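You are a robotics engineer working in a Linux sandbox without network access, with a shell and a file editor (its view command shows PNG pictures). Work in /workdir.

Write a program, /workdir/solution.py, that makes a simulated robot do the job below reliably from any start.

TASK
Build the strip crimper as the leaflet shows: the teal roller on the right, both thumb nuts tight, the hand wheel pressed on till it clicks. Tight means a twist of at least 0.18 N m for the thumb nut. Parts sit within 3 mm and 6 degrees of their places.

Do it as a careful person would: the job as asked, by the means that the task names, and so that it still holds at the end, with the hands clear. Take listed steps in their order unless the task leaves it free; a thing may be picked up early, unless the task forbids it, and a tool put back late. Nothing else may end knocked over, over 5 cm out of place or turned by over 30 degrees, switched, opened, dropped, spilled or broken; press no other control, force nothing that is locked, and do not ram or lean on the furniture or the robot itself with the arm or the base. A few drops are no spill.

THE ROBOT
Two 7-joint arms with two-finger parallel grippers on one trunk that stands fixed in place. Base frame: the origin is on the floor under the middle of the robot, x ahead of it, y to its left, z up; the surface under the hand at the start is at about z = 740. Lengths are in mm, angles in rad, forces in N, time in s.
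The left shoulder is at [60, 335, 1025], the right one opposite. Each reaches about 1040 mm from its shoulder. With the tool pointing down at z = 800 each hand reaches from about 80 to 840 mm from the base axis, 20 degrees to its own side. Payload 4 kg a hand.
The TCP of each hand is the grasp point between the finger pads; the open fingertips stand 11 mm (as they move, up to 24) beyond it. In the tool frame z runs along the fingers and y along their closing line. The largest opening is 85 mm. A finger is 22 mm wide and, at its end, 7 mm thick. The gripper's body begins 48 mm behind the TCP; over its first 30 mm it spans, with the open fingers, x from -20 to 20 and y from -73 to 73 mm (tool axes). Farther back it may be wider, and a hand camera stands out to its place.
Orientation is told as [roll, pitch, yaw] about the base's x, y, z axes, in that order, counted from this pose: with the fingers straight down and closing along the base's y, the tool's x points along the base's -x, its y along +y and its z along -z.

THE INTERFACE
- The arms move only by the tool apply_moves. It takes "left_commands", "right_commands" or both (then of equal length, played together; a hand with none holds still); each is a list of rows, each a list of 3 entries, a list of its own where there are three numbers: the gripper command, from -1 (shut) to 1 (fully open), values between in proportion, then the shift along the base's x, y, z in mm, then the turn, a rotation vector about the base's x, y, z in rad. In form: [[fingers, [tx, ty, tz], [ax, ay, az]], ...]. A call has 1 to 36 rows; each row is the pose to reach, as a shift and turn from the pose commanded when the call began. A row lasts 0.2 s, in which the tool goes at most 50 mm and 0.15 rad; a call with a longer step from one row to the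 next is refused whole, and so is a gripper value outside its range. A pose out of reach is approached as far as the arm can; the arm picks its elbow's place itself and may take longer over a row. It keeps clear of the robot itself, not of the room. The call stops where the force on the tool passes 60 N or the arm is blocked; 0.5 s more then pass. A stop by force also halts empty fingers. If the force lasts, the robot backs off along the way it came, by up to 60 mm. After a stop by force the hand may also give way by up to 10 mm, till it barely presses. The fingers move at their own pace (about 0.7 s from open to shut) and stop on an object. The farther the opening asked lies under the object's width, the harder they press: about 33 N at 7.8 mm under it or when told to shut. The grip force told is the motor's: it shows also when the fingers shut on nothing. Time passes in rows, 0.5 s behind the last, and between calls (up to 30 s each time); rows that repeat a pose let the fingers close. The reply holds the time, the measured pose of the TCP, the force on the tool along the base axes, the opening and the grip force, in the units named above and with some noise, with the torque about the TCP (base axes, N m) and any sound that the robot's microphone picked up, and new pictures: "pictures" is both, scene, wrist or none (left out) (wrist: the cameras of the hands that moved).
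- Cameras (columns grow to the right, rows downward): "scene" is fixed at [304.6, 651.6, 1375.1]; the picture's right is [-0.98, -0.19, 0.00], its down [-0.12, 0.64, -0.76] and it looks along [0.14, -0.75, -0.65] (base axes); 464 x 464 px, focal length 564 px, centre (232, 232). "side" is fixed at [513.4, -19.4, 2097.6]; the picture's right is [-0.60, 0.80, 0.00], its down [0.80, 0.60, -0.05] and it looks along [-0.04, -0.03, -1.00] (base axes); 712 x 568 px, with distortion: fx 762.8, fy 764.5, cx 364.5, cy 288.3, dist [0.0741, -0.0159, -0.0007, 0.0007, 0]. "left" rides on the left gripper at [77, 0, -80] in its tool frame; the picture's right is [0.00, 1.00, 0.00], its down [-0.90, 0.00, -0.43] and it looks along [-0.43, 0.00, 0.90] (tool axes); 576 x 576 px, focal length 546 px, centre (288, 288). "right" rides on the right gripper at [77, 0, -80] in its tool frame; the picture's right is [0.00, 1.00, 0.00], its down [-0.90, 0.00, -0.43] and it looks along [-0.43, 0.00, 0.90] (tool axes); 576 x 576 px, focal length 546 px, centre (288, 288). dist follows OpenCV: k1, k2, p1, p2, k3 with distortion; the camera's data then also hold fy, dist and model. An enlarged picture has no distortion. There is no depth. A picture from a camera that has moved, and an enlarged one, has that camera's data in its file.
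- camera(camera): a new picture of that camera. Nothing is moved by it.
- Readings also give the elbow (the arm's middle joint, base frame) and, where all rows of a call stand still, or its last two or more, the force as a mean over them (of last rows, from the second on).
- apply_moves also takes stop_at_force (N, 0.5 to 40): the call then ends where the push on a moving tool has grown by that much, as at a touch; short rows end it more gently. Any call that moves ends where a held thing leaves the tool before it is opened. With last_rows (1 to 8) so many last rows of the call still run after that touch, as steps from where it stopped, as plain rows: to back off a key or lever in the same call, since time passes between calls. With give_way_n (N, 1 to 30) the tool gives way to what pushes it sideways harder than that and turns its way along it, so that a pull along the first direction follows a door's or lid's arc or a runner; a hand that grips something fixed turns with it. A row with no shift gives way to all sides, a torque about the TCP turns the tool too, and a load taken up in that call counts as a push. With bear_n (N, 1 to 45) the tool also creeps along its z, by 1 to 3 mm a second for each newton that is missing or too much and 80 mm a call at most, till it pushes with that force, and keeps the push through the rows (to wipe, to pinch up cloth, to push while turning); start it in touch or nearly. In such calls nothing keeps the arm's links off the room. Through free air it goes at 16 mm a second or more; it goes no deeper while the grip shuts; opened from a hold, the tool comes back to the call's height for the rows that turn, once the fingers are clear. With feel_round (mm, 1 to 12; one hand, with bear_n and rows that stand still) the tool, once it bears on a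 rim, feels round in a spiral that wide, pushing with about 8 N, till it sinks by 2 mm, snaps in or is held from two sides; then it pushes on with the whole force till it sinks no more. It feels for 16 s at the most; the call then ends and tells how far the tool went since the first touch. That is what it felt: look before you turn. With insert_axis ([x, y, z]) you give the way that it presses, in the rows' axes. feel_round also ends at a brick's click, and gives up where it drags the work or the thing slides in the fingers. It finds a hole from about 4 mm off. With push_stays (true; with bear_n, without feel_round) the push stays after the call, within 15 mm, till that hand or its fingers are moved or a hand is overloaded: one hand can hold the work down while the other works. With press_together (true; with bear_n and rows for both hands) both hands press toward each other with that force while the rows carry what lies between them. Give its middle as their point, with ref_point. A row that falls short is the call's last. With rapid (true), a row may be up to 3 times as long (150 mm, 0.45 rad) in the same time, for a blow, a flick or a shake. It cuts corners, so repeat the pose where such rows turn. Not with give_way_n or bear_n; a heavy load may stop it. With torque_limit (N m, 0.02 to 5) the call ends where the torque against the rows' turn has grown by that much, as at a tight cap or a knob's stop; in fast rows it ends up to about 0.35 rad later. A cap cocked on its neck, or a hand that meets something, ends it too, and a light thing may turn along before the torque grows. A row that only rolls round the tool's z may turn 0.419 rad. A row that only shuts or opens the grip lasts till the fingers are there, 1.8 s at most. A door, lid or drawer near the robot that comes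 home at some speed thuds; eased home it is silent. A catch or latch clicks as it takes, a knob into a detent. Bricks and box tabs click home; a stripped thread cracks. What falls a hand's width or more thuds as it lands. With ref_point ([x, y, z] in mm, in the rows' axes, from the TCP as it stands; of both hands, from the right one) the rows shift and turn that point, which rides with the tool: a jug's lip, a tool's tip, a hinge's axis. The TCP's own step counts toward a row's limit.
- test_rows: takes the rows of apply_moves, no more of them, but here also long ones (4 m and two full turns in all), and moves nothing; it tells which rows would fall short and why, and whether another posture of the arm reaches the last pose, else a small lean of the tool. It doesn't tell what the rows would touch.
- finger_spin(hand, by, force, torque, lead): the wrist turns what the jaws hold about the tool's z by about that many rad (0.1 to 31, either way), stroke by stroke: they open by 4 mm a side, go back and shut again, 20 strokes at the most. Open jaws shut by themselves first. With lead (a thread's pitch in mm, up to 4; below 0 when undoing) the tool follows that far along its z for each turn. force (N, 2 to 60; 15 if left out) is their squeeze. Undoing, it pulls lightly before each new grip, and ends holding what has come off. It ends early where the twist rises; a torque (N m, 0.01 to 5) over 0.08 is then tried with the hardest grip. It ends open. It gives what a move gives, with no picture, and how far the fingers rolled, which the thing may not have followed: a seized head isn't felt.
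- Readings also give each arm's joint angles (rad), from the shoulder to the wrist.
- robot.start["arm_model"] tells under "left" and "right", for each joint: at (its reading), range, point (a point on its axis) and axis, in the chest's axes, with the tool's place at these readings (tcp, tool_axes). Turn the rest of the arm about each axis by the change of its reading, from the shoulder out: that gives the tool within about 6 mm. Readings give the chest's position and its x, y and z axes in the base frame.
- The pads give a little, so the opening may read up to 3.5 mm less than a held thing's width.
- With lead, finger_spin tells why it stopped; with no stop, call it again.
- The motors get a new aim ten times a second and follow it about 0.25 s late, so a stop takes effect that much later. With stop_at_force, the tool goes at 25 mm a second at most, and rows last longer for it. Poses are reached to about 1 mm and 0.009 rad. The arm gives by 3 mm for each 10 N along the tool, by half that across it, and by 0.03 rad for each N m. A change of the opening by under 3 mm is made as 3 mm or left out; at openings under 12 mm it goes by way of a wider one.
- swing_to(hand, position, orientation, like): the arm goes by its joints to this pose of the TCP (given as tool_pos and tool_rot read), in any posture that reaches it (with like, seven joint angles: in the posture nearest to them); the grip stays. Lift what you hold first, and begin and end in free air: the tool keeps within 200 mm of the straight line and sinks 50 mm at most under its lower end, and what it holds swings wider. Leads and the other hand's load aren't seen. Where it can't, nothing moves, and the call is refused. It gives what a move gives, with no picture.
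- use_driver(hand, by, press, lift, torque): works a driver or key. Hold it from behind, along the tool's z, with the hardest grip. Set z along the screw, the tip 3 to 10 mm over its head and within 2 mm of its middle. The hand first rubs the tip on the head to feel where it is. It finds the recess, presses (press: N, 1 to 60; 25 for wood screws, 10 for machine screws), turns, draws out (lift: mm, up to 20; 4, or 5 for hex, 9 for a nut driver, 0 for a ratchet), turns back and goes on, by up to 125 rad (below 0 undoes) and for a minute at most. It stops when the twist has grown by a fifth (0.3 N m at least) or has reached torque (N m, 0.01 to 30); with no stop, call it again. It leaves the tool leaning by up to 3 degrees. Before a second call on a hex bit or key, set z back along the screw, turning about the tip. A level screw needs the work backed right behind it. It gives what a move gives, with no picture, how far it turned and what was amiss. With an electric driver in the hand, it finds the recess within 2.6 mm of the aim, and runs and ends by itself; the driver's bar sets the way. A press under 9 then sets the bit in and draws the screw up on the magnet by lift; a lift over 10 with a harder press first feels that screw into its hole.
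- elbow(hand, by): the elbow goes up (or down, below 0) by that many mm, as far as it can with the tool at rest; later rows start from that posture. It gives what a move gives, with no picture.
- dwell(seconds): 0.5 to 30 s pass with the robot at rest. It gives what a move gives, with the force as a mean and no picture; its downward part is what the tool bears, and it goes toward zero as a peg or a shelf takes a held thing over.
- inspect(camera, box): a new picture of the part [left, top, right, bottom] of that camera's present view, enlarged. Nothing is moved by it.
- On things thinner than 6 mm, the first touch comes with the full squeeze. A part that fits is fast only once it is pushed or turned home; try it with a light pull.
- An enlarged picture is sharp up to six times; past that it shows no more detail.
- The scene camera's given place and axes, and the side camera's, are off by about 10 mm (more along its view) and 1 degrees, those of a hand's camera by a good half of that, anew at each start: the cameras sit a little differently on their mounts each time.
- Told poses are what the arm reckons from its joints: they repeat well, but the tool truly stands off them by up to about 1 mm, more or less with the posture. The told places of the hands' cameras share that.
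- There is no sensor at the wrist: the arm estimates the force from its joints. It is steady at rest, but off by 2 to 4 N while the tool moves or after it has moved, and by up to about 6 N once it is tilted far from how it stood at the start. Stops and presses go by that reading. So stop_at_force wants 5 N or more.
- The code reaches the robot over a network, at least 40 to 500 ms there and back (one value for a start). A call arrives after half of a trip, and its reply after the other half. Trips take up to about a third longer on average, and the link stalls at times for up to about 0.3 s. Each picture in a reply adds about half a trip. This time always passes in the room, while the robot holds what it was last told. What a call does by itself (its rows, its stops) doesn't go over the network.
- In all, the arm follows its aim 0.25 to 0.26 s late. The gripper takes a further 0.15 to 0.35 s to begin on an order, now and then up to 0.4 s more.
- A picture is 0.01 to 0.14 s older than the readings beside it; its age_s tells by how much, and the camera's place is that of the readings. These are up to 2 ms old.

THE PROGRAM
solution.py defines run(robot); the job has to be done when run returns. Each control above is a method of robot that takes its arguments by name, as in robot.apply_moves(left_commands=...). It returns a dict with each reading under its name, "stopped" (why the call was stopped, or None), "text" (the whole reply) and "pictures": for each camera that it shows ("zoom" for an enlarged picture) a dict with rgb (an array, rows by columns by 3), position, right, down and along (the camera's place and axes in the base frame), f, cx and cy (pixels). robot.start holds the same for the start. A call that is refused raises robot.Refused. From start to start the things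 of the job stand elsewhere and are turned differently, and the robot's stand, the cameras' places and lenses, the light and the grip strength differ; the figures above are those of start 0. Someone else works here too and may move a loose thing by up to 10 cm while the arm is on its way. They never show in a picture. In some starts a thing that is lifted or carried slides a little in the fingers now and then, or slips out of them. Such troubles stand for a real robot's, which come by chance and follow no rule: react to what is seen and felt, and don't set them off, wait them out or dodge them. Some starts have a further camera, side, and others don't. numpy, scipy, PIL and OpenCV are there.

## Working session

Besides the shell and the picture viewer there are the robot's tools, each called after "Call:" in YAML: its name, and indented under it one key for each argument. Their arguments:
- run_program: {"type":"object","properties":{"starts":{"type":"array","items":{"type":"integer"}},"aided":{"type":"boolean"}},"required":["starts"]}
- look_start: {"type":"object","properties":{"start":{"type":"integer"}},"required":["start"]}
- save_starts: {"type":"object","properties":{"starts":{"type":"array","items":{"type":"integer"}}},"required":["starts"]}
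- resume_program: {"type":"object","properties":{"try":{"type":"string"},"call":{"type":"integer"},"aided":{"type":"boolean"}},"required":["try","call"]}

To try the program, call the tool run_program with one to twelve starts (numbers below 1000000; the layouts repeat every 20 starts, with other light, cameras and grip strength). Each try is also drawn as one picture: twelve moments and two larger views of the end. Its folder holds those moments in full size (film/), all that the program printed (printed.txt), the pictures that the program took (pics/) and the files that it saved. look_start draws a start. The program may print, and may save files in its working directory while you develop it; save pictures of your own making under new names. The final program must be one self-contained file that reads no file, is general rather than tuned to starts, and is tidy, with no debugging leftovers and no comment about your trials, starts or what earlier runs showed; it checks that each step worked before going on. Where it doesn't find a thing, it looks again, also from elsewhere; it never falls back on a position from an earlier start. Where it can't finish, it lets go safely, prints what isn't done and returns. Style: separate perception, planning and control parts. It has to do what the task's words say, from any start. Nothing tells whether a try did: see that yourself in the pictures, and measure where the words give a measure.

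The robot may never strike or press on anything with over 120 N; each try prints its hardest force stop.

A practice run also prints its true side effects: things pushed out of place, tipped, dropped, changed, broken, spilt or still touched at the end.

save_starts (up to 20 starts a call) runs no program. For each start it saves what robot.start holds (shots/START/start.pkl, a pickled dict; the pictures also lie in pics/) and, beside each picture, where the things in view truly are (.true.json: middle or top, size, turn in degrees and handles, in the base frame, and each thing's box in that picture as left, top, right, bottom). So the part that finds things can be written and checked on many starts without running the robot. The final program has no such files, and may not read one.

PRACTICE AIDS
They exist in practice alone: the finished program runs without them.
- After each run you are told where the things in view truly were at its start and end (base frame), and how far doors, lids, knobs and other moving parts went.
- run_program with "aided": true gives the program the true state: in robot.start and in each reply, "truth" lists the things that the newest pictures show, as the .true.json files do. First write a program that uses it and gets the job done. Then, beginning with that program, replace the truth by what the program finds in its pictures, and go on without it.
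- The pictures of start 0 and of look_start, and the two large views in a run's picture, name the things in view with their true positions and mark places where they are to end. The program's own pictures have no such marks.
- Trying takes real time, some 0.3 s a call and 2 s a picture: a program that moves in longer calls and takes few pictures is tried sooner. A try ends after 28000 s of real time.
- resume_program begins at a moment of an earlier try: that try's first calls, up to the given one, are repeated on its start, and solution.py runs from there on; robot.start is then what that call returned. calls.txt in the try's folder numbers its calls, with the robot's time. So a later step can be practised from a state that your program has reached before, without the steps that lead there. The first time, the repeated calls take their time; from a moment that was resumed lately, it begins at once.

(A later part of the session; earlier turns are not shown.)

```bash
cd /workdir; cat src/c_fitting.py
```

```text
# =============================================================================
# Perception: pictures and edge fitting
# =============================================================================

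class Picture:
    """A hand camera's picture; `mount_error` is shared with the hand and refined by calibration."""

    def __init__(self, data, mount_error, tint):
        axes = Rotation.from_matrix(np.array([data['right'], data['down'], data['along']]).T).as_matrix()
        self.told = frame(data['position'], axes)
        self.tool = self.told @ inverse(CAMERA_MOUNT)
        self.mount_error, self.tint = mount_error, tint
        self.rgb = np.asarray(data['rgb'])
        self.focal, self.centre = float(data['f']), np.array([data['cx'], data['cy']]) - 0.5
        self.screens = []
        self.blurs, self.edge_maps = {}, {}

    @property
    def pose(self):
        return self.told @ self.mount_error

    @property
    def eye(self):
        return self.pose[:3, 3]

    @cached_property
    def masks(self):
        return colour_masks(self)

    def project(self, points):
        local = carry(inverse(self.pose), points)
        return self.centre + self.focal * local[..., :2] / np.maximum(local[..., 2:], 1.0)

    def ray(self, pixels):
        flat = (np.asarray(pixels, float) - self.centre) / self.focal
        return np.concatenate([flat, np.ones_like(flat[..., :1])], -1) @ self.pose[:3, :3].T

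    def on_level(self, pixels, z):
        ray = self.ray(pixels)
        return self.eye + ray * (z - self.eye[2]) / np.minimum(ray[..., 2:], -1e-3)

    def scale(self, point):
        """Pixels per mm at that point."""
        return self.focal / max(carry(inverse(self.pose), point)[2], 1.0)

    def contains(self, pixels, margin=2):
        return ((pixels > margin) & (pixels < np.array(self.rgb.shape[1::-1]) - 1 - margin)).all(-1)

    def shows(self, point):
        return bool(self.contains(self.project(point), 15)
                    and not any(hidden(point[None], self.eye, triangles)[0] for triangles in self.screens))

    def silhouette(self, solids):
        """The pixels on or just beside any of these sets of triangles."""
        covered = np.zeros(self.rgb.shape[:2], np.uint8)
        for triangles in solids:
            for corners in self.project(triangles):
                cv2.fillConvexPoly(covered, corners.round().astype(np.int32), 1)
        return cv2.dilate(covered, np.ones((5, 5), np.uint8)) > 0

    def blurred_lab(self, blur):
        return cv2.GaussianBlur(cv2.cvtColor(self.rgb.astype(np.float32) / 255, cv2.COLOR_RGB2Lab), (0, 0), blur)

    def sample(self, pixels, blur):
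        blur = round(2 ** (round(2 * np.log2(blur)) / 2), 2)
        if blur not in self.blurs:
            self.blurs[blur] = self.blurred_lab(blur)
        grid = pixels.reshape(len(pixels), -1, 2).astype(np.float32)
        colours = cv2.remap(self.blurs[blur], grid, None, cv2.INTER_LINEAR, borderMode=cv2.BORDER_REPLICATE)
        return colours.reshape(pixels.shape[:-1] + (3,))

    def edge_map(self, shrink):
        """How clear an edge runs across each of eight directions, in the picture shrunk that many times."""
        if shrink not in self.edge_maps:
            small = self.blurred_lab(0.8 * shrink)[::shrink, ::shrink]
            by_column, by_row = (cv2.Sobel(small, -1, *order, scale=0.4) for order in ((1, 0), (0, 1)))
            slopes = np.array([np.linalg.norm(np.float32(np.cos(a)) * by_column + np.float32(np.sin(a)) * by_row, axis=2)
                               for a in np.arange(8) * np.pi / 8])
            clear = np.maximum(slopes - 1.2 * np.roll(slopes, 4, 0) - 1.0, 0)
            self.edge_maps[shrink] = clear / (clear + 8.0)
        return self.edge_maps[shrink]

    def outline(self, shape, pose, screens=()):
        """The shape's edge points that this picture shows: indices, pixels and directions along the edges."""
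        index = shape.visible_edges(pose, self.eye, [*self.screens, *screens])
        points = carry(pose, shape.points[index])
        pixels = self.project(points)
        along = self.project(points + 0.1 * shape.tangents[index] @ pose[:3, :3].T) - pixels
        usable = self.contains(pixels) & (np.linalg.norm(along, axis=1) > 0.02 * self.scale(pose[:3, 3]))
        return index[usable], pixels[usable], unit(along[usable])


class EdgeMatch:
    """A shape's visible edge points, each paired with the best picture edge within `reach` mm."""

    STEPS = 8
    COMMON_ERROR = 0.03  # the part of the misfits that does not average out

    def __init__(self, picture, shape, pose, reach, screens=()):
        self.picture = picture
        self.scale = picture.scale(pose[:3, 3])
        self.index, pixels, along = picture.outline(shape, pose, screens)
        self.pixels, self.local = pixels, shape.points[self.index]
        self.across = along[:, ::-1] * (1, -1)
        self.step = max(0.4, reach * self.scale / self.STEPS)
        self.offsets, self.weights = np.zeros(len(pixels)), np.zeros(len(pixels))
        if len(pixels):
            self.search(pixels, along)
        self.targets = pixels + self.offsets[:, None] * self.across

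    def search(self, pixels, along):
        steps = np.arange(-self.STEPS - 2, self.STEPS + 3)
        blur = max(0.8, 0.6 * self.step)
        stride = max(1.2, 1.2 * self.step)
        grid = (pixels[:, None, None] + self.step * steps[None, :, None, None] * self.across[:, None, None]
                + stride * np.array([-1, 0, 1])[None, None, :, None] * along[:, None, None])
        colours = self.picture.sample(grid, blur)
        to_contrast = 2.5 * np.hypot(blur, 1.0)
        slope = (colours[:, 2:] - colours[:, :-2]).mean(2) / (2 * self.step)
        drift = (colours[:, 1:-1, 2] - colours[:, 1:-1, 0]) / (2 * stride)
        strength = to_contrast * np.linalg.norm(slope, axis=2)
        askew = to_contrast * np.linalg.norm(drift, axis=2)[:, 1:-1]
        before, here, after = strength[:, :-2], strength[:, 1:-1], strength[:, 2:]
        clear = np.maximum(here - 1.5 * askew - 1.0, 0) * ((here >= before) & (here > after))
        merit = clear / (clear + 8.0)
        best = (merit * np.exp(-(steps[2:-2] / (0.8 * self.STEPS)) ** 2)).argmax(1)
        pick = np.arange(len(pixels)), best
        bend = np.minimum(before[pick] - 2 * here[pick] + after[pick], -1e-6)
        self.offsets = self.step * (steps[2:-2][best] + np.clip(0.5 * (before[pick] - after[pick]) / bend, -1, 1))
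        self.weights = merit[pick]

    def equations(self, pose, spread):
        """Misfits in mm, their weights, and their gradients by each point's place."""
        points = carry(pose, self.local)
        camera = self.picture.pose
        local = carry(inverse(camera), points)
        misfit = ((self.picture.project(points) - self.targets) * self.across).sum(1) / self.scale
        gradient = np.c_[self.across, -(self.across * local[:, :2]).sum(1) / local[:, 2]]
        gradient = gradient * (self.picture.focal / self.scale / local[:, 2:]) @ camera[:3, :3].T
        spread = max(spread, 0.5 / self.scale)
        variance = spread ** 2 + self.weights.sum() * self.COMMON_ERROR ** 2
        return points, misfit, self.weights / (1 + (misfit / spread) ** 2) ** 2 / variance, gradient

    def support(self, tolerance):
        """For each point, how well a picture edge within the tolerance backs it (0 to 1)."""
        tolerance = max(tolerance * self.scale, 1.0)
        return np.minimum(1.0, 1.6 * self.weights) * np.exp(-(self.offsets / tolerance) ** 2)

    def extents(self):
        """For each point, the share that it has to itself of its little square of the picture."""
        squares = np.floor(self.pixels / (1.5 * self.scale)) @ (1, 1000)
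        _, square, counts = np.unique(squares, return_inverse=True, return_counts=True)
        return 1 / counts[square]


def deviation(pose, reference):
    """The shift and the turn, in base axes, from the reference to the pose."""
    return np.array([(pose - reference)[:3, 3], turn_vector(pose[:3, :3] @ reference[:3, :3].T)])


def fit_pose(pictures, shape, start, doubt, reaches, screens=(), axes=None):
    """Fits a shape's pose; doubt holds the start's six standard deviations, in its own or the given axes."""
    pose, axes = start, start[:3, :3] if axes is None else axes
    stiffness = np.diag(1 / np.asarray(doubt, float) ** 2)
    for reach in reaches:
        matches = [EdgeMatch(picture, shape, pose, reach, screens) for picture in pictures]
        for spread in (0.8 * reach, 0.5 * reach, 0.3 * reach):
            normal, side = stiffness.copy(), -stiffness @ (deviation(pose, start) @ axes).ravel()
            for match in matches:
                points, misfit, weights, gradient = match.equations(pose, spread)
                jacobian = np.c_[gradient @ axes, np.cross(points - pose[:3, 3], gradient) @ axes]
                normal += jacobian.T @ (jacobian * weights[:, None])
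                side -= jacobian.T @ (misfit * weights)
            step = np.linalg.solve(normal, side)
            pose = shifted(turned(pose, axes @ step[3:]), axes @ step[:3])
    return pose


def edge_score(pictures, shape, pose, tolerance=0.3, screens=()):
    """The share of the shape's visible edges that the pictures confirm."""
    support = np.concatenate([EdgeMatch(picture, shape, pose, 2 * tolerance, screens).support(tolerance)
                              for picture in pictures])
    return float(support.sum() / (len(support) + 5))


def search_shift(picture, shape, pose, span, grain, screens=()):
    """Slides the shape's outline over the picture by up to `span` mm; gives the best score and ray."""
    scale = picture.scale(pose[:3, 3])
    shrink = max(1, round(grain * scale))
    reach = int(span * scale / shrink) + 1
    maps = picture.edge_map(shrink)
    _, pixels, along = picture.outline(shape, pose, screens)
    every = len(pixels) // 150 + 1
    directions = np.round(np.arctan2(-along[:, 0], along[:, 1]) * 8 / np.pi).astype(int) % 8
    total = np.zeros((2 * reach + 1, 2 * reach + 1), np.float32)
    for (column, row), direction in zip(np.round(pixels[::every] / shrink).astype(int) - reach, directions[::every]):
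        patch = maps[direction, max(row, 0):row + 2 * reach + 1, max(column, 0):column + 2 * reach + 1]
        total[max(-row, 0):, max(-column, 0):][:patch.shape[0], :patch.shape[1]] += patch
    best = np.array(np.unravel_index(total.argmax(), total.shape))[::-1]
    ray = picture.ray(picture.project(pose[:3, 3]) + shrink * (best - reach))
    return total.max() / (len(pixels) / every + 5), ray
```

```bash
cd /workdir; cat src/d_survey.py
```

```text
# =============================================================================
# Perception: the camera's mount, and the layout of the table
# =============================================================================

def measure_mount(picture, opening):
    """The camera's error on its mount, from where the finger pads show; also how well they fit."""
    pads, tool = finger_pads(opening + 0.2), picture.tool
    fits = []
    for nearer in np.arange(-12, 13, 3):
        pose = shifted(tool, nearer * picture.pose[:3, 2])
        _, ray = search_shift(picture, pads, pose, 12, 0.5)
        pose[:3, 3] = picture.eye + ray * carry(inverse(picture.pose), pose[:3, 3])[2]
        pose = fit_pose([picture], pads, pose, [5, 5, 5, 0.01, 0.01, 0.01], [1.5, 1, 0.6, 0.4, 0.3])
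        fits.append((edge_score([picture], pads, pose, 0.15), pose))
    score, pose = max(fits, key=lambda fit: fit[0])
    return inverse(CAMERA_MOUNT) @ inverse(pose) @ picture.pose, score


def refine_mount(pictures, shape, pose, screens):
    """Turns a camera about the fingertips until its pictures from several sides agree on a fixture's place."""
    error, fingers = pictures[0].mount_error, 5 * Z
    hinges = np.array([Y, np.cross(Y, unit(fingers - CAMERA_MOUNT[:3, 3]))])
    for _ in range(2):
        fits = [settle_flat([picture], shape, round_about(pose), screens) for picture in pictures]
        rows = []
        for picture, (_, seen) in zip(pictures, fits):
            ray = seen[:3, 3] - picture.eye
            moves = np.cross(hinges @ picture.tool[:3, :3].T, seen[:3, 3] - carry(picture.tool, fingers))
            rows.append(np.c_[np.eye(2), (np.outer(moves[:, 2] / ray[2], ray) - moves)[:, :2].T])
        solution, misfit = np.linalg.lstsq(np.vstack(rows), np.ravel([seen[:2, 3] for _, seen in fits]), rcond=None)[:2]
        if min(score for score, _ in fits) < 0.35 or misfit.sum() > 2.5:
            return False
        error[:] = inverse(CAMERA_MOUNT) @ turned(CAMERA_MOUNT @ error, solution[2:] @ hinges, fingers)
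    return True


def log_colours(picture):
    """Per pixel: the logarithms of red over green and of blue over green, and the brightness."""
    rgb = cv2.GaussianBlur(picture.rgb.astype(np.float32), (0, 0), 1.0) + 8
    return np.dstack([np.log(rgb[..., [0, 2]] / rgb[..., 1:2]), rgb[..., 1]])


def table_tint(pictures):
    """The table's colour in one camera, against which all other colours are judged."""
    spots = np.stack(np.meshgrid(np.arange(290, 620, 6.0), np.arange(-450, 400, 6.0), [TABLE]), -1).reshape(-1, 3)
    samples = []
    for picture in pictures:
        pixels = picture.project(spots)
        column, row = pixels[picture.contains(pixels)].round().astype(int).T
        samples.append(log_colours(picture)[row, column])
    samples = np.vstack(samples)
    samples = samples[(abs(samples[:, 0] + 0.1) < 0.2) & (abs(samples[:, 1]) < 0.25) & (samples[:, 2] > 70)]
    return np.median(samples[:, :2], 0)


def colour_masks(picture):
    red, blue, light = log_colours(picture).transpose(2, 0, 1)
    red, blue = red - picture.tint[0], blue - picture.tint[1]
    free = ~picture.silhouette(picture.screens)
    table = free & (abs(red + 0.005) < 0.035) & (abs(blue) < 0.04) & (light > 45)
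    wood = free & (abs(red - 0.28) < 0.14) & (abs(blue + 0.32) < 0.15)
    level = np.median(np.r_[light[table], 1.35 * light[wood], 160])
    grey = (abs(red - 0.06) < 0.11) & (abs(blue - 0.01) < 0.13)
    masks = dict(table=table, wood=wood, free=free,
                 teal=(red < -0.25) & (abs(blue + 0.12) < 0.17), blue=(blue > 0.22) & (red < -0.05),
                 red=(red > 0.42) & (blue > -0.15), orange=(red > 0.44) & (blue < -0.3),
                 golden=(blue < -0.33 - 0.6 * np.maximum(red, 0)) & (red < 0.38),
                 black=grey & (light < 0.56 * level) & (red > 0.0),
                 white=grey & ~table & (light > 1.08 * level), steel=grey & ~table)
    return {name: mask & free for name, mask in masks.items()}


class Plan:
    """A grid over the table, indexed [x, y]."""

    CORNER, SIZE = np.array([100.0, -700.0]), np.array([900, 1400])

    def __init__(self, cell):
        self.cell = cell
        self.shape = tuple(int(n) for n in self.SIZE // cell)

    def lines(self):
        """The cells' x as a column and their y as a row."""
        return [np.float32(corner + self.cell * index)
                for corner, index in zip(self.CORNER, np.indices(self.shape, sparse=True))]

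    def spots(self, z):
        return np.dstack(np.broadcast_arrays(*self.lines(), float(z)))

    def cells(self, points):
        index = np.rint((points[..., :2] - self.CORNER) / self.cell).astype(np.int32)
        return np.clip(index[..., 0], 0, self.shape[0] - 1), np.clip(index[..., 1], 0, self.shape[1] - 1)

    def shares(self, pictures, names, z):
        """For each colour, the share of the pictures in which a spot at that height shows it."""
        totals = {name: np.zeros(self.shape, np.float32) for name in ('free', *names)}
        for picture in pictures:
            pixels = picture.project(self.spots(z)).astype(np.float32)
            for name, total in totals.items():
                total += cv2.remap(picture.masks[name].astype(np.float32), pixels, None, cv2.INTER_LINEAR)
        return [totals[name] / (totals['free'] + 0.05) for name in names]

    def best_match(self, terms, yaws):
        """Where weighted rectangles (share, weight, size, centre) together cover the most of their shares."""
        best = (-np.inf, None)
        for yaw in yaws:
            axes, total = turn(yaw * Z), 0
            for share, weight, size, centre in terms:
                corners = rectangle(*size, centre) @ axes[:2, :2].T / self.cell
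                half = int(abs(corners).max()) + 1
                kernel = np.zeros((2 * half + 1, 2 * half + 1), np.float32)
                cv2.fillConvexPoly(kernel, np.rint(16 * (corners[:, ::-1] + half)).astype(np.int32), 1, shift=4)
                total = total + weight * cv2.filter2D(share, -1, kernel / kernel.sum(), borderType=cv2.BORDER_CONSTANT)
            cell = np.array(np.unravel_index(total.argmax(), self.shape))
            best = max(best, (total.max(), frame([*(self.CORNER + self.cell * cell), TABLE], axes)), key=lambda m: m[0])
        return best[1]


def settle_flat(pictures, shape, poses, screens=()):
    """Fits a thing that stands on the table, from several starts; gives the best score and pose."""
    fits = [(0.0, poses[0])]
    for pose in poses:
        showing = [picture for picture in pictures if len(picture.outline(shape, pose)[0]) > 15]
        if showing:
            pose = fit_pose(showing, shape, pose, [8, 8, 0.3, 0.001, 0.001, 0.1], [8, 5, 3, 2], screens)
            fits.append((edge_score(showing, shape, pose, 1.5, screens), pose))
    return max(fits, key=lambda fit: fit[0])


def round_about(pose):
    return [pose @ frame(step) for step in (0 * X, 9 * X, -9 * X, 9 * Y, -9 * Y)]


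def find_leaflet(pictures):
    plan = Plan(4)
    white, table = plan.shares(pictures, ('white', 'table'), TABLE)
    terms = [(white, 1, (420, 9), (0, 7)), (table, 1, (420, 9), (0, -7)), (table, -1, (420, 50), (0, 28))]
    pose = plan.best_match(terms, np.radians(np.arange(-120, -59, 2.5)))
    return settle_flat(pictures, SHAPES['leaflet'], round_about(pose))


def find_slabs(pictures, built):
    """The two cork boards and the base, as the largest patches of wood colour: a score and a pose by name."""
    plan = Plan(4)
    wood, table = plan.shares(pictures, ('wood', 'table'), TABLE + 12)
    cover = np.clip(wood - table, -1, 1)
    poses = []
    for size in ((200, 220), (200, 220), (160, 110)):
        poses.append(plan.best_match([(cover, 1, size, (0, 0))], np.radians(np.arange(-178, 0, 4))))
        local = carry(inverse(poses[-1]), plan.spots(TABLE))
        cover[(abs(local[..., :2]) < np.array(size) / 2 + 3).all(-1)] = -1
    boards = []
    for pose in poses[:2]:
        _, pose = settle_flat(pictures, SHAPES['board'], round_about(pose) + round_about(turned(pose, np.pi / 2 * Z)))
        boards.append([settle_flat(pictures, SHAPES[name], [pose, turned(pose, np.pi * Z)])
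                       for name in ('roller board', 'frame board')])
    (_, frames), (rollers, _) = sorted(boards, key=lambda fits: fits[0][0] - fits[1][0])
    base = shifted(poses[2], BASE_HEIGHT * Z)
    return {'roller board': rollers, 'frame board': frames,
            'base': settle_flat(pictures, SHAPES['base'], round_about(base), [carry(base, part) for part in built])}


def find_bare_table(pictures):
    """Spots, 10 mm apart, where the table's own top shows."""
    plan = Plan(10)
    bare = (plan.shares(pictures, ('table',), TABLE)[0] > 0.6).astype(np.uint8)
    return plan.spots(TABLE)[cv2.morphologyEx(bare, cv2.MORPH_OPEN, np.ones((5, 5), np.uint8)) > 0][:, :2]
```

```bash
cd /workdir; cat src/e_finding.py src/f_arm.py
```

```text
# =============================================================================
# Perception: finding and measuring the parts
# =============================================================================

def patches(picture, kind, known):
    """Unexplained patches of a kind's colour: where each would stand, and how well its size and surroundings suit."""
    explained = picture.silhouette(known)
    mask = (picture.masks[kind.colour] & ~explained).astype(np.uint8)
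    brush = cv2.getStructuringElement(cv2.MORPH_ELLIPSE, (3, 3))
    mask = cv2.morphologyEx(cv2.morphologyEx(mask, cv2.MORPH_OPEN, brush), cv2.MORPH_CLOSE, brush, iterations=2)
    ground = picture.masks['table'] | picture.masks['wood'] | explained
    for contour in cv2.findContours(mask, cv2.RETR_EXTERNAL, cv2.CHAIN_APPROX_SIMPLE)[0]:
        hull = cv2.convexHull(contour)
        moments = cv2.moments(hull)
        if moments['m00'] < 20:
            continue
        middle = np.array([moments['m10'], moments['m01']]) / moments['m00']
        spot = picture.on_level(middle, TABLE + 5 + min(kind.height, 36) / 2)
        scale = picture.scale(spot)
        area = (moments['m00'] + cv2.arcLength(hull, True) / 2) / scale ** 2
        misfit = max(0, np.log(kind.areas[0] / area), np.log(area / kind.areas[1]))
        ring = middle + circle(0.6 * np.ptp(hull[:, 0], axis=0).max() + 6 * scale)
        column, row = ring[picture.contains(ring)].round().astype(int).T
        free = picture.masks['free'][row, column]
        surround = ground[row, column][free].sum() / (free.sum() + 1)
        if misfit < 1.0 and surround > 0.35:
            yield spot, np.exp(-(misfit / 0.45) ** 2) * surround


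def sightings(pictures, kind, known):
    """Places where a part of that kind may be, the likeliest first."""
    seen = [patch for picture in pictures for patch in patches(picture, kind, known)]
    places = []
    while seen:
        spots, weights = (np.array(column) for column in zip(*seen))
        near = np.linalg.norm(spots[:, None] - spots, axis=2) < max(14, 0.4 * kind.areas[0] ** 0.5)
        group = near[(near @ weights).argmax()]
        spot = np.average(spots[group], 0, weights[group])
        chances = sum(picture.shows(spot) for picture in pictures)
        places.append((weights[group].sum() / (max(chances, group.sum()) + 0.5), spot))
        seen = [patch for patch, taken in zip(seen, group) if not taken]
    return [spot for merit, spot in sorted(places, key=lambda place: -place[0]) if merit > 0.04]


def view_size(kind):
    """The width, in mm, of an enlarged picture that suits a kind."""
    return max(90, 2.7 * np.linalg.norm(kind.shape.points, axis=1).max())


def postures(kind, tilts):
    """Orientations in which to try a kind, for the given tilts (in degrees) from upright."""
    size = np.linalg.norm(kind.shape.points, axis=1).max()
    step = np.clip(5.0 / size, 0.07, 0.4)
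    for tilt in np.radians(tilts):
        if tilt > np.pi / 2 and kind.reversible:
            continue
        count = max(1, round(2 * np.pi * abs(np.sin(tilt)) / step))
        if kind.period < np.pi:
            spins = [0] if not kind.period else np.arange(3 if count == 1 else 2) * kind.period / (3 if count == 1 else 2)
        elif count == 1:
            spins = np.arange(0, kind.period, step)
        else:
            spins, count = np.arange(0, kind.period, np.pi / 2), round(2 * np.pi / step)
        for azimuth in np.arange(count) * 2 * np.pi / count:
            for spin in spins:
                yield turn(azimuth * Z) @ turn(tilt * Y) @ turn(spin * Z)


def crossing(eyes, rays):
    """The point nearest to all the rays, and by how much they miss it."""
    across = [np.eye(3) - np.outer(ray, ray) for ray in unit(rays)]
    point = np.linalg.solve(sum(across) + 1e-9 * np.eye(3), sum(a @ eye for a, eye in zip(across, eyes)))
    return point, max(np.linalg.norm(a @ (point - eye)) for a, eye in zip(across, eyes))


def colour_share(pictures, kind, pose, screens):
    """The share of the part's faces that show its colour; faces behind other things count half."""
    points, normals = kind.shape.surface
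    points, normals = carry(pose, points + 0.1 * normals), normals @ pose[:3, :3].T
    matching = total = 0.0
    for picture in pictures:
        pixels, facing = picture.project(points), (normals * unit(picture.eye - points)).sum(1)
        seen = np.flatnonzero(picture.contains(pixels) & (facing > 0.15))
        seen = seen[~hidden(points[seen], picture.eye, carry(pose, kind.shape.triangles))]
        total += facing[seen].sum() / 2
        for triangles in (*picture.screens, *screens):
            seen = seen[~hidden(points[seen], picture.eye, triangles)]
        column, row = pixels[seen].round().astype(int).T
        matching += facing[seen] @ picture.masks[kind.colour][row, column]
        total += facing[seen].sum() / 2
    return matching / (total + 1)


def evidence(pictures, kind, pose, screens):
    """The share of the edges that are confirmed, and a merit that also rises with their length."""
    matches = [EdgeMatch(picture, kind.shape, pose, 0.7, screens) for picture in pictures]
    support = np.concatenate([match.support(0.35) for match in matches])
    extents = np.concatenate([match.extents() for match in matches])
    return extents @ support / (extents.sum() + 4), extents @ (support - 0.35)


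def loose_doubt(kind, place, tilt):
    return [place, place, place, tilt, tilt, tilt if kind.period else 1e-4]


def plausible(pictures, kind, pose, screens, relief):
    """Whether a part could be there: in sight, in its colour, and not sunk into anything."""
    points = carry(pose, kind.shape.surface[0])
    return (points[:, 2].min() > TABLE - 3 and np.median(relief.gaps(points, 0)) > -1
            and colour_share(pictures, kind, pose, screens) > 0.12)


def best_fits(pictures, kind, spot, orientations, screens, relief):
    """Fits the kind round a spot, beginning from the orientations that match the pictures best."""
    first, span, tries = pictures[0], view_size(kind) / 5, []
    for axes in orientations:
        tries.append((*search_shift(first, kind.shape, frame(spot, axes), span, 1.0, screens), axes))
    ranked = []
    for score, ray, axes in sorted(tries, key=lambda entry: -entry[0])[:24]:
        place = first.eye + ray * (spot[2] - first.eye[2]) / ray[2]
        others = [search_shift(picture, kind.shape, frame(place, axes), span, 1.0, screens) for picture in pictures[1:]]
        place, miss = crossing([picture.eye for picture in pictures], [ray, *(other[1] for other in others)])
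        ranked.append((score + sum(other[0] for other in others) - 0.05 * miss, frame(place, axes)))
    fits = []
    for _, pose in sorted(ranked, key=lambda entry: -entry[0])[:6]:
        pose = fit_pose(pictures, kind.shape, pose, loose_doubt(kind, 4, 0.2), [2.5, 1.8, 1.2, 0.7, 0.4], screens)
        if plausible(pictures, kind, pose, screens, relief):
            fits.append((*evidence(pictures, kind, pose, screens), pose))
    return fits


def measure_part(pictures, kind, spot, screens, relief):
    """The pose of a part near that spot, from two close pictures, and the share of its edges confirmed."""
    fits = [(0.0, -np.inf, frame(spot))]
    for tilts in ((0, 180), (90,), (18, 42), (65, 138, 162)):
        fits += best_fits(pictures, kind, spot, postures(kind, tilts), screens, relief)
        share, _, pose = max(fits, key=lambda fit: fit[1])
        if share > 0.6:
            break
    return share, pose


def settled(kind, pose):
    """The pose stood exactly on end or on its side if it is nearly so; a round part gets a level y axis."""
    tilt, hinge = angle_between(Z, pose[:3, 2]), unit(turn_onto(Z, pose[:3, 2]))
    if abs(wrap(tilt, np.pi / 2)) < 0.12:
        pose = turned(pose, -wrap(tilt, np.pi / 2) * hinge)
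    if abs(wrap(tilt, np.pi)) < 0.12:
        return pose
    spin = heading(hinge @ pose[:3, :3]) - np.pi / 2
    if kind.period:
        spin = wrap(spin, np.pi / 2) if kind.period >= np.pi and abs(wrap(spin, np.pi / 2)) < 0.12 else 0
    return turned(pose, spin * pose[:3, 2])


def confirm_part(pictures, kind, pose, screens):
    """Fits a part where it was last seen; gives the share of its edges that the last picture confirms, and its pose."""
    last, fits = pictures[-1], []
    _, ray = search_shift(last, kind.shape, pose, 9, 0.7, screens)
    for place in (pose[:3, 3], last.eye + ray * (pose[2, 3] - last.eye[2]) / ray[2]):
        fit = fit_pose(pictures, kind.shape, frame(place, pose[:3, :3]), [2.5, 2.5, 0.2, 0.005, 0.005, 0.1],
                       [3, 2, 1.2, 0.7, 0.4], screens, np.eye(3))
        fits.append((evidence([last], kind, fit, screens)[0], fit))
    return max(fits, key=lambda fit: fit[0])


def measure_held(picture, kind, expected, greatest_swing):
    """The pose in the tool frame of a part between the fingers, where it may have slid or swung."""
    tool, axes = picture.tool, picture.tool[:3, :3]
    start = tool @ expected
    pose = fit_pose([picture], kind.shape, start, [0.5, 0.2, 0.5, 0.005, 0.01, 0.01], [2, 1.2, 0.7, 0.4, 0.3], axes=axes)
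    share, merit = evidence([picture], kind, pose, ())
    tries = []
    for swing in np.arange(-greatest_swing, greatest_swing + 0.01, 0.08):
        for farther in (-7, 0, 7):
            guess = shifted(turned(start, swing * axes[:, 1]), farther * unit(start[:3, 3] - picture.eye))
            score, ray = search_shift(picture, kind.shape, guess, 14, 0.5)
            guess[:3, 3] = picture.eye + unit(ray) * np.linalg.norm(guess[:3, 3] - picture.eye)
            tries.append((score, guess))
    for _, guess in sorted(tries, key=lambda entry: -entry[0])[:4]:
        guess = fit_pose([picture], kind.shape, guess, [4, 1, 4, 0.02, 0.1, 0.05], [2, 1.2, 0.7, 0.4, 0.3], axes=axes)
        other_share, other_merit = evidence([picture], kind, guess, ())
        if other_merit > merit + 0.25 * abs(merit) + 8:
            share, merit, pose = other_share, other_merit, guess
    return share, inverse(tool) @ pose


def measure_base(pictures, pose, screens, reaches=(4, 2.5, 1.5, 0.8, 0.5)):
    """Fits the base where it was last seen; gives the share of its edges confirmed, and its pose."""
    pose = fit_pose(pictures, SHAPES['base'], pose, [3, 3, 1.5, 0.004, 0.004, 0.03], reaches, screens)
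    return edge_score(pictures, SHAPES['base'], pose, 0.5, screens), pose


def measure_built(pictures, kind, home, screens, rises):
    """Fits a part at its place in the crimper, free to stand too high or turned; gives share and pose."""
    spins = np.arange(4) * kind.period / 4 if kind.period < np.pi else [0]
    fits = []
    for spin in np.unique(spins):
        for rise in rises:
            start = shifted(turned(home, spin * Z), rise * Z)
            pose = fit_pose(pictures, kind.shape, start, [0.3, 0.3, 4, 0.02, 0.02, 0.1], [2, 1.2, 0.7, 0.4], screens)
            fits.append((*evidence(pictures, kind, pose, screens), pose))
    share, _, pose = max(fits, key=lambda fit: fit[1])
    return share, pose
# =============================================================================
# Planning: what an arm can reach, and the ways between poses
# =============================================================================

def tool_axes(yaw, tilt=(0, 0, 0)):
    return turn(tilt) @ turn(yaw * Z) @ DOWN


def yaw_and_tilt(axes):
    tilt = turn_onto(-Z, axes[:, 2])
    return heading((turn(-tilt) @ axes @ DOWN)[:, 0]), tilt


class Arm:
    """An arm's geometry, taken with the elbow straight above the line from shoulder to wrist."""

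    def __init__(self, model, chest):
        points = np.array(model['point'])
        self.shoulder = points[1] + chest
        self.outward = np.sign(self.shoulder[1])
        self.upper = np.linalg.norm(points[3] - points[1])
        self.fore = np.linalg.norm(points[5] - points[3])
        self.hand = np.linalg.norm(model['tcp'] - points[5])
        self.failed_poses = []
        self.roll_sense = np.sign(np.dot(model['axis'][6], model['tool_axes'][2]))

    def wrist(self, poses):
        return poses[..., :3, 3] - self.hand * poses[..., :3, 2]

    def posture(self, poses):
        """For each pose: shoulder-wrist span, elbow's place, and the three wrist angles."""
        line = self.wrist(poses) - self.shoulder
        span = np.linalg.norm(line, axis=1)
        along = line / span[:, None]
        side = unit(np.cross(Z, along))
        share = np.clip((self.upper ** 2 + span ** 2 - self.fore ** 2) / (2 * self.upper * span), -1, 1)[:, None]
        elbow = self.upper * (share * along + np.sqrt(1 - share ** 2) * np.cross(along, side))
        fore = unit(line - elbow)
        local = np.stack([np.cross(side, fore), side, fore], 1) @ poses[:, :3, :3] * (-1, -1, 1)
        twist = np.arctan2(local[:, 1, 2], local[:, 0, 2])
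        roll = np.arctan2(local[:, 2, 1], -local[:, 2, 0])
        return span, self.shoulder + elbow, twist, np.arccos(np.clip(local[:, 2, 2], -1, 1)), roll

    def strain(self, poses):
        """How near each pose is to the arm's limits: 0 is easy, infinity is out of reach."""
        span, _, twist, bend, roll = self.posture(poses)
        across = np.maximum(*(-self.outward * y for y in (poses[:, 1, 3], self.wrist(poses)[:, 1])))
        total = np.zeros(len(poses))
        for value, easy, limit in ((span, 660, 715), (-span, -310, -262), (abs(twist), 1.3, 2.3),
                                   (bend, 1.7, 1.98), (-bend, -0.7, -0.3), (abs(roll), 2.2, 2.8), (across, 120, 255)):
            excess = np.maximum((value - easy) / (limit - easy), 0)
            total += np.where(excess > 1, np.inf, excess ** 2)
        return total

    def swivel(self, pose, elbow):
        """How far the elbow has swung outward from straight up."""
        along = unit(self.wrist(pose) - self.shoulder)
        side = unit(np.cross(Z, along))
        return self.outward * np.arctan2((elbow - self.shoulder) @ side, (elbow - self.shoulder) @ np.cross(along, side))

    def sweep(self, start, goal, roll, pace):
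        """Poses round the shoulder from start to goal, turning the way that the last joint allows."""
        (yaw, tilt), (goal_yaw, goal_tilt) = yaw_and_tilt(start[:3, :3]), yaw_and_tilt(goal[:3, :3])
        here, there = (np.array([np.hypot(*p[:2]), heading(p), p[2]])
                       for p in (start[:3, 3] - self.shoulder, goal[:3, 3] - self.shoulder))
        length = np.linalg.norm((there - here) * (1, max(here[0], there[0]), 1))
        ways = []
        for swing in wrap(goal_yaw - yaw) + 2 * np.pi * np.array([0, -1, 1]):
            count = int(max(length / pace, (abs(swing) + np.linalg.norm(goal_tilt - tilt)) / 0.13)) + 1
            shares = np.arange(1, count + 1) / count
            reach, bearing, height = (here + shares[:, None] * (there - here)).T
            poses = np.tile(np.eye(4), (count, 1, 1))
            poses[:, :3, 3] = self.shoulder + np.c_[reach * np.cos(bearing), reach * np.sin(bearing), height]
            poses[:, :3, :3] = (turn(tilt + shares[:, None] * (goal_tilt - tilt))
                                @ turn(np.outer(yaw + shares * swing, Z)) @ DOWN)
            ways.append((abs(np.unwrap(np.r_[roll, self.posture(poses)[4]])[-1]), poses))
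        return min(ways, key=lambda way: way[0])[1]


def straight(start, goal, pace, turn_pace=0.1):
    shift, swing = goal[:3, 3] - start[:3, 3], turn_vector(goal[:3, :3] @ start[:3, :3].T)
    count = int(max(np.linalg.norm(shift) / pace, np.linalg.norm(swing) / turn_pace)) + 1
    return [shifted(turned(start, swing * n / count), shift * n / count) for n in range(1, count + 1)]
```

```bash
cd /workdir; cat src/g_planning.py
```

```text
# =============================================================================
# Planning: the world as last seen, grips, viewpoints and routes
# =============================================================================

CARRY_HEIGHT = TABLE + BASE_HEIGHT + NECK_TOP + 14
FREE_HEIGHT = CARRY_HEIGHT + 22
STEEPEST_TILT = 1.02


@dataclass(eq=False)
class Thing:
    name: str
    pose: np.ndarray

    @property
    def kind(self):
        return KINDS[self.name]

    @property
    def place(self):
        return self.pose[:3, 3]

    @property
    def triangles(self):
        return carry(self.pose, SHAPES[self.name].triangles)


class World:
    """What stands where. The poses of built-in parts are kept in the frame of the base."""

    def __init__(self):
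        self.fixtures, self.loose, self.built = {}, [], {}
        self.bare_table = None
        self.reliefs = {}

    @property
    def base(self):
        return self.fixtures['base']

    def parts(self):
        return [*self.loose, *(Thing(part.name, self.base @ part.pose) for part in self.built.values())]

    def things(self, without=None):
        fixtures = [Thing(name, pose) for name, pose in self.fixtures.items()]
        return [thing for thing in fixtures + self.parts() if thing is not without]

    def near(self, name, spot, distance):
        """Whether a part of that name is known within that distance of the spot."""
        return any(part.name == name and np.linalg.norm((part.place - spot)[:2]) < distance for part in self.parts())

    def relief(self, without=None):
        key = np.round([thing.pose[:3] * (100, 100, 100, 2) for thing in self.things(without)]).tobytes()
        if key not in self.reliefs:
            self.reliefs = {**dict(list(self.reliefs.items())[-2:]), key: Relief(self, without)}
        return self.reliefs[key]

    def home(self, seat, spin=0.0):
        """A part's pose at its seat: upright, and straight under the point where it enters."""
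        mouth = carry(self.base, (seat.x, seat.y, seat.mouth))
        return frame(mouth + (seat.pose()[2, 3] - seat.mouth) * Z, turn((heading(self.base[:, 0]) + spin) * Z))

    def screens(self, spot, reach, without=None):
        """The triangles of the things that may hide something within that reach of the spot."""
        found = [thing.triangles for thing in self.things(without)]
        return [triangles for triangles in found
                if (np.maximum(triangles.min((0, 1)) - spot, spot - triangles.max((0, 1)))[:2] < reach).all()]


class Relief:
    """The height of everything on the table, also widened by several margins."""

    PLAN, WALL = Plan(1), 2000

    def __init__(self, world, without=None):
        heights = np.full(self.PLAN.shape, TABLE, np.float32)
        triangles = [thing.triangles for thing in world.things(without) if thing.name != 'leaflet']
        triangles = np.vstack([np.zeros((0, 3, 3)), *triangles])
        tops, corners = triangles[..., 2].max(1), np.rint(16 * (triangles[..., :2] - self.PLAN.CORNER)).astype(np.int32)
        for index in tops.argsort():
            cv2.fillConvexPoly(heights, corners[index, :, ::-1].copy(), max(float(tops[index]), TABLE), shift=4)
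        if 'leaflet' in world.fixtures:
            x, y = self.PLAN.lines()
            across, behind = (row[0] * x + row[1] * y + row[3] for row in np.float32(inverse(world.fixtures['leaflet'])[:2]))
            sheet = TABLE + behind * LEAFLET_RISE / LEAFLET_RUN
            heights = np.where(abs(across) < LEAFLET_WIDTH / 2 + 5, np.maximum(heights, sheet), heights)
            heights[(behind > LEAFLET_RUN + 10) | (y < world.bare_table[:, 1].min())] = self.WALL
        self.layers = {0: heights}

    def gaps(self, points, margin):
        """How high the points stand above whatever lies within that margin of them."""
        if margin not in self.layers:
            brush = cv2.getStructuringElement(cv2.MORPH_ELLIPSE if margin < 9 else cv2.MORPH_RECT, (2 * margin + 1,) * 2)
            self.layers[margin] = cv2.dilate(self.layers[0], brush)
        return points[..., 2] - self.layers[margin][self.PLAN.cells(points)]

    def crowding(self, tool, opening, width):
        """The cost of how near the hand comes to things there; infinite if it would touch."""
        fingers, body = (carry(tool, points) for points in gripper_points(opening, width))
        if self.gaps(fingers, 1).min() < 0.25 or self.gaps(body, 4).min() < 3:
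            return np.inf
        return (2.0 * (self.gaps(fingers, 4).min() < 0.25) + 0.7 * (self.gaps(fingers, 8).min() < 0.25)
                + 2.0 * (self.gaps(body, 10).min() < 8))

    def resting(self, part):
        """The part's pose at the height where it rests on what is under it, if that is near its measured one."""
        gap = self.gaps(carry(part.pose, part.kind.shape.points), 0).min()
        return shifted(part.pose, -gap * Z) if abs(gap) < 2.5 else part.pose


@dataclass
class Grip:
    pose: np.ndarray  # of the tool, in the part's frame
    width: float
    opening: float
    cost: float


def grip_styles(kind):
    """Ways to hold a kind: lean, the point held on its axis, how far the fingertips pass it, a cost."""
    cover = kind.band[1] - kind.tip
    styles = [(0, kind.tip + back, 0, 12 * back / cover) for back in (0, 1, 1.8, 2.7, 4.5) if back < cover - 3]
    span, middle = kind.band[1] - kind.band[0], np.mean(kind.band)
    for lean in np.outer((0.15, 0.3, 0.45, 0.6, 0.79, 0.96, 1.2, 1.57, 1.95, 2.18, 2.36, 2.55, 2.9), (-1, 1)).ravel():
        for hold in middle + span * np.array([0, -0.25, 0.25]):
            for dip in (-1, 0.5, 2, 4, 8):
                line = np.linspace(*kind.band, 40) - hold
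                depth, aside = line * np.cos(lean) + dip, abs(line * np.sin(lean))
                length = span * np.mean((depth > 0.5) & (aside < 10.5) & (aside - depth < 7.6))
                if length > min(0.7 * span, 7):
                    styles.append((lean, hold, dip, 3 + abs(lean) + 3 * max(0, 1 - length / min(span, 18))))
    return styles


@cache
def grip_table(kind):
    """Arrays of all grips on a kind: poses, widths, leans and costs."""
    rows = []
    for lean, hold, dip, style_cost in grip_styles(kind):
        axes = turn(lean * Y) @ DOWN
        for yaw, width, cost in kind.grips:
            pose = frame(hold * Z + (dip - fingertip(width)) * axes[:, 2], axes)
            rows.append((turned(pose, yaw * Z, np.zeros(3)), width, abs(lean), style_cost + cost))
    return [np.array(column) for column in zip(*rows)]


def effort(arm, tools):
    """The cost of the arm's posture at each tool pose."""
    tilt = np.arccos(np.clip(-tools[:, 2, 2], -1, 1))
    costs = np.full(len(tools), np.inf)
    upright = tilt < STEEPEST_TILT
    if upright.any():
        poses = tools[upright]
        strain = np.maximum(arm.strain(poses), arm.strain(frame(80 * Z) @ poses))
        costs[upright] = 3 * strain + 0.25 * abs(arm.posture(poses)[4]) + 2 * tilt[upright] ** 2
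    for pose in arm.failed_poses:
        near = np.linalg.norm(tools[:, :3, 3] - pose[:3, 3], axis=1) < 25
        costs += 6 * (near & ((tools[:, :3, :3] * pose[:3, :3]).sum((1, 2)) > 1 + 2 * np.cos(0.5)))
    return costs


def best_target(arm, relief, hold, width, targets):
    """Of the (cost, pose) pairs that `targets` gives, the cheapest at which a tool at `hold` on the part can let go."""
    targets = targets(hold, width)
    tools = np.array([pose for _, pose in targets]).reshape(-1, 4, 4) @ hold
    costs = effort(arm, tools) + [cost for cost, _ in targets]
    best = np.inf, None
    for index in costs.argsort()[:80]:
        if costs[index] >= best[0]:
            break
        cost = costs[index] + relief.crowding(tools[index], width + 7, width)
        if cost < best[0]:
            best = cost, targets[index][1]
    return best


def best_grip(arm, relief, part, targets, greatest_lean=np.pi):
    """The cheapest grip that can both take the part and set it at one of the targets, or None."""
    kind, pose = part.kind, relief.resting(part)
    poses, widths, leans, costs = grip_table(kind)
    if kind.reversible:
        poses = np.vstack([poses, frame(axes=turn(np.pi * X)) @ poses])
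        widths, leans, costs = np.tile([widths, leans, costs], 2)
    tools = pose @ poses
    slant = abs(tools[:, 2, 1])
    costs = np.where((leans <= greatest_lean) & (slant < 0.45), costs + effort(arm, tools) + 10 * slant, np.inf)
    best, placing = None, {}
    for index in costs.argsort()[:1500]:
        bound = best.cost if best else np.inf
        if costs[index] >= bound:
            break
        tool, width = tools[index], widths[index]
        style = (*poses[index, 2].round(2), width, index if kind.period > np.pi else 0)
        if costs[index] + placing.get(style, 0) >= bound:
            continue
        room, opening = min((extra + max(relief.crowding(shifted(tool, -back * tool[:3, 2]), width + spare, width)
                                         for back in (0, 20)), width + spare) for spare, extra in ((13, 0), (7, 1)))
        if costs[index] + room < bound:
            if style not in placing:
                placing[style] = best_target(arm, relief, upended(kind, poses[index]), width, targets)[0]
            if costs[index] + room + placing[style] < bound:
                best = Grip(poses[index], width, opening, costs[index] + room + placing[style])
    return best


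def upended(kind, tool):
    """A tool pose in the part's frame, told from the nearer end if the part is alike at both ends."""
    return frame(axes=turn(np.pi * X)) @ tool if kind.reversible and tool[2, 2] > 0 else tool


def seat_targets(world, seat, leeway=0.0):
    """For any hold, the poses in which a part may be let go at its seat."""
    kind, phase = seat.kind, 0.0
    if kind.name == 'teal roller':
        phase = TOOTH_PITCH / 2 - heading(world.built['yellow roller'].pose[:, 0])
    period = kind.period or np.pi / 12
    targets = [(5 * extra, world.base @ seat.pose(spin, seat.catch + seat.slack + extra))
               for spin in phase + period * np.arange(round(2 * np.pi / period)) for extra in {0, leeway}]
    return lambda hold, width: targets


def free_spots(world, relief, arm, kind, near):
    """Level spots with room for a part, well within the arm's reach, each with a cost."""
    room = 20 + 10 * int(np.linalg.norm(kind.shape.points, axis=1).max() / 10)
    table = np.c_[world.bare_table, np.full(len(world.bare_table), TABLE)]
    table = table[(table[:, 0] > table[:, 0].min() + 60 + room) & (abs(table[:, 1]) < 450)]
    steps = np.arange(room - 100, 101 - room, 10)
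    cork = np.stack(np.meshgrid(steps, steps, [8]), -1).reshape(-1, 3)
    spots = np.vstack([table, *(carry(world.fixtures[name], cork) for name in ('roller board', 'frame board'))])
    spots = spots[relief.gaps(spots, room) > -1]
    reach = np.linalg.norm((spots - arm.shoulder)[:, :2], axis=1)
    costs = (np.linalg.norm((spots - near)[:, :2], axis=1) / 150 + ((reach - 440) / 90) ** 2
             + 1.5 * (relief.gaps(spots, 60) < -12) + 1.5 * (relief.gaps(spots, 110) < -70))
    chosen = []
    for index in costs.argsort():
        if len(chosen) < 6 and all(np.linalg.norm(spots[index] - other) > 60 for _, other in chosen):
            chosen.append((costs[index], spots[index]))
    return chosen


def table_targets(world, relief, arm, kind, near):
    """For any hold, poses to set a part down in: best upright, else on its side, upside down or as it is held."""
    spots = free_spots(world, relief, arm, kind, near)

    def targets(hold, width):
        closing, fingers = unit(hold[:3, 1] * (1, 1, 0)), carry(hold, gripper_points(width + 7, width)[0])
        yaws = np.arange(16) * np.pi / 8
        ways = [(0, np.eye(3), yaws), (30, turn(np.pi * X), yaws[::2]), (45, DOWN @ hold[:3, :3].T, yaws[::2])]
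        if kind.height > 10:
            ways += [(15, np.array([Z, side, np.cross(Z, side)]), np.pi / 2 + np.array([0, np.pi]))
                     for side in (closing, -closing)]
        found = []
        for way_cost, axes, yaws in ways:
            height = -(kind.shape.points @ axes[2]).min()
            drop = max(0, 0.4 - (fingers @ axes[2]).min() - height)
            found += [(way_cost + cost + 2.5 * drop, frame(spot + (height + drop) * Z, rotation @ axes)) for cost, spot in spots
                      for rotation in turn(np.outer(yaws + heading(spot - arm.shoulder), Z))]
        return found
    return targets


def best_station(arm, relief, spot, now, opening):
    """The cost and the pose for the tool pointing straight down with its TCP at that spot."""
    tools = np.array([frame(spot, tool_axes(yaw)) for yaw in np.arange(24) * np.pi / 12])
    costs = effort(arm, tools) + 0.3 * np.arccos(np.clip(tools[:, :3, 0] @ now[:3, 0], -1, 1))
    costs += [relief.crowding(tool, opening, opening) for tool in tools]
    return costs.min(), tools[costs.argmin()]


def thirds_of_a_turn(arm, spot):
    """Three poses of the tool pointing down at that spot, evenly spread round its axis."""
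    tools = np.array([frame(spot, tool_axes(yaw)) for yaw in np.arange(24) * np.pi / 12])
    tools = tools[effort(arm, tools).reshape(3, 8).sum(0).argmin()::8]
    return tools[arm.posture(tools)[4].argsort()]


@cache
def view_table():
    """Tool poses that show the origin from close by, with the ray to it and a cost."""
    rows = []
    for tilt in (0 * X, 0.3 * X, -0.3 * X, 0.3 * Y, -0.3 * Y):
        for yaw in np.arange(16) * np.pi / 8:
            axes = tool_axes(yaw, tilt)
            for ahead, aside in ((0.25, -0.2), (0.25, 0.2), (0.7, -0.25), (0.7, 0.25)):
                ray = axes @ unit([-ahead, aside, 1])
                rows.append((frame(-255 * ray - axes @ CAMERA_MOUNT[:3, 3], axes), ray, 3 * np.linalg.norm(tilt)))
    return [np.array(column) for column in zip(*rows)]


def viewpoint(arm, relief, spot, now, slant, earlier):
    """A tool pose for a look at the spot, about `slant` off the vertical and unlike the earlier rays."""
    poses, rays, costs = view_table()
    poses = frame(spot) @ poses
    swing = np.arccos(np.clip(poses[:, :3, 0] @ now[:3, 0], -1, 1))
    costs = costs + effort(arm, poses) + 0.6 * swing + 5 * abs(np.arccos(-rays[:, 2]) - slant)
    costs += 3 * (relief.gaps(spot + 10 * Z - np.arange(25, 200, 5)[:, None, None] * rays, 4).min(0) < 0)
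    for ray in earlier:
        costs += 6 * (rays @ ray > np.cos(0.45))
    for index in costs.argsort():
        points = carry(poses[index], np.vstack(gripper_points(85, 85)))
        if np.isfinite(costs[index]) and points[:, 2].min() > FREE_HEIGHT and relief.gaps(points, 15).min() > 10:
            return poses[index], rays[index]
    return None, None


def lifted(tool, points, height):
    """The tool pose raised so far that these points of it are above that height."""
    return shifted(tool, max(0, height - carry(tool, points)[:, 2].min()) * Z)


def route(arm, relief, start, roll, goal, points, height, pace):
    """Poses from start to goal, both at a safe height; drawn back toward the shoulder where need be."""
    ways = []
    for back in (0, 60, 130):
        ends = [shifted(pose, back * unit((arm.shoulder - pose[:3, 3]) * (1, 1, 0))
                        * (np.hypot(*(pose[:3, 3] - arm.shoulder)[:2]) > 300 + back)) for pose in (start, goal)]
        way = list(arm.sweep(*ends, roll, pace))
        if back:
            way = [*straight(start, ends[0], pace), *way, *straight(ends[1], goal, pace)]
        way = [lifted(pose, points, height) for pose in way]
        ways.append((min(5, min(relief.gaps(carry(pose, points), 4).min() for pose in way)), way))
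        if ways[-1][0] == 5:
            break
    return max(ways, key=lambda entry: entry[0])[1]
```

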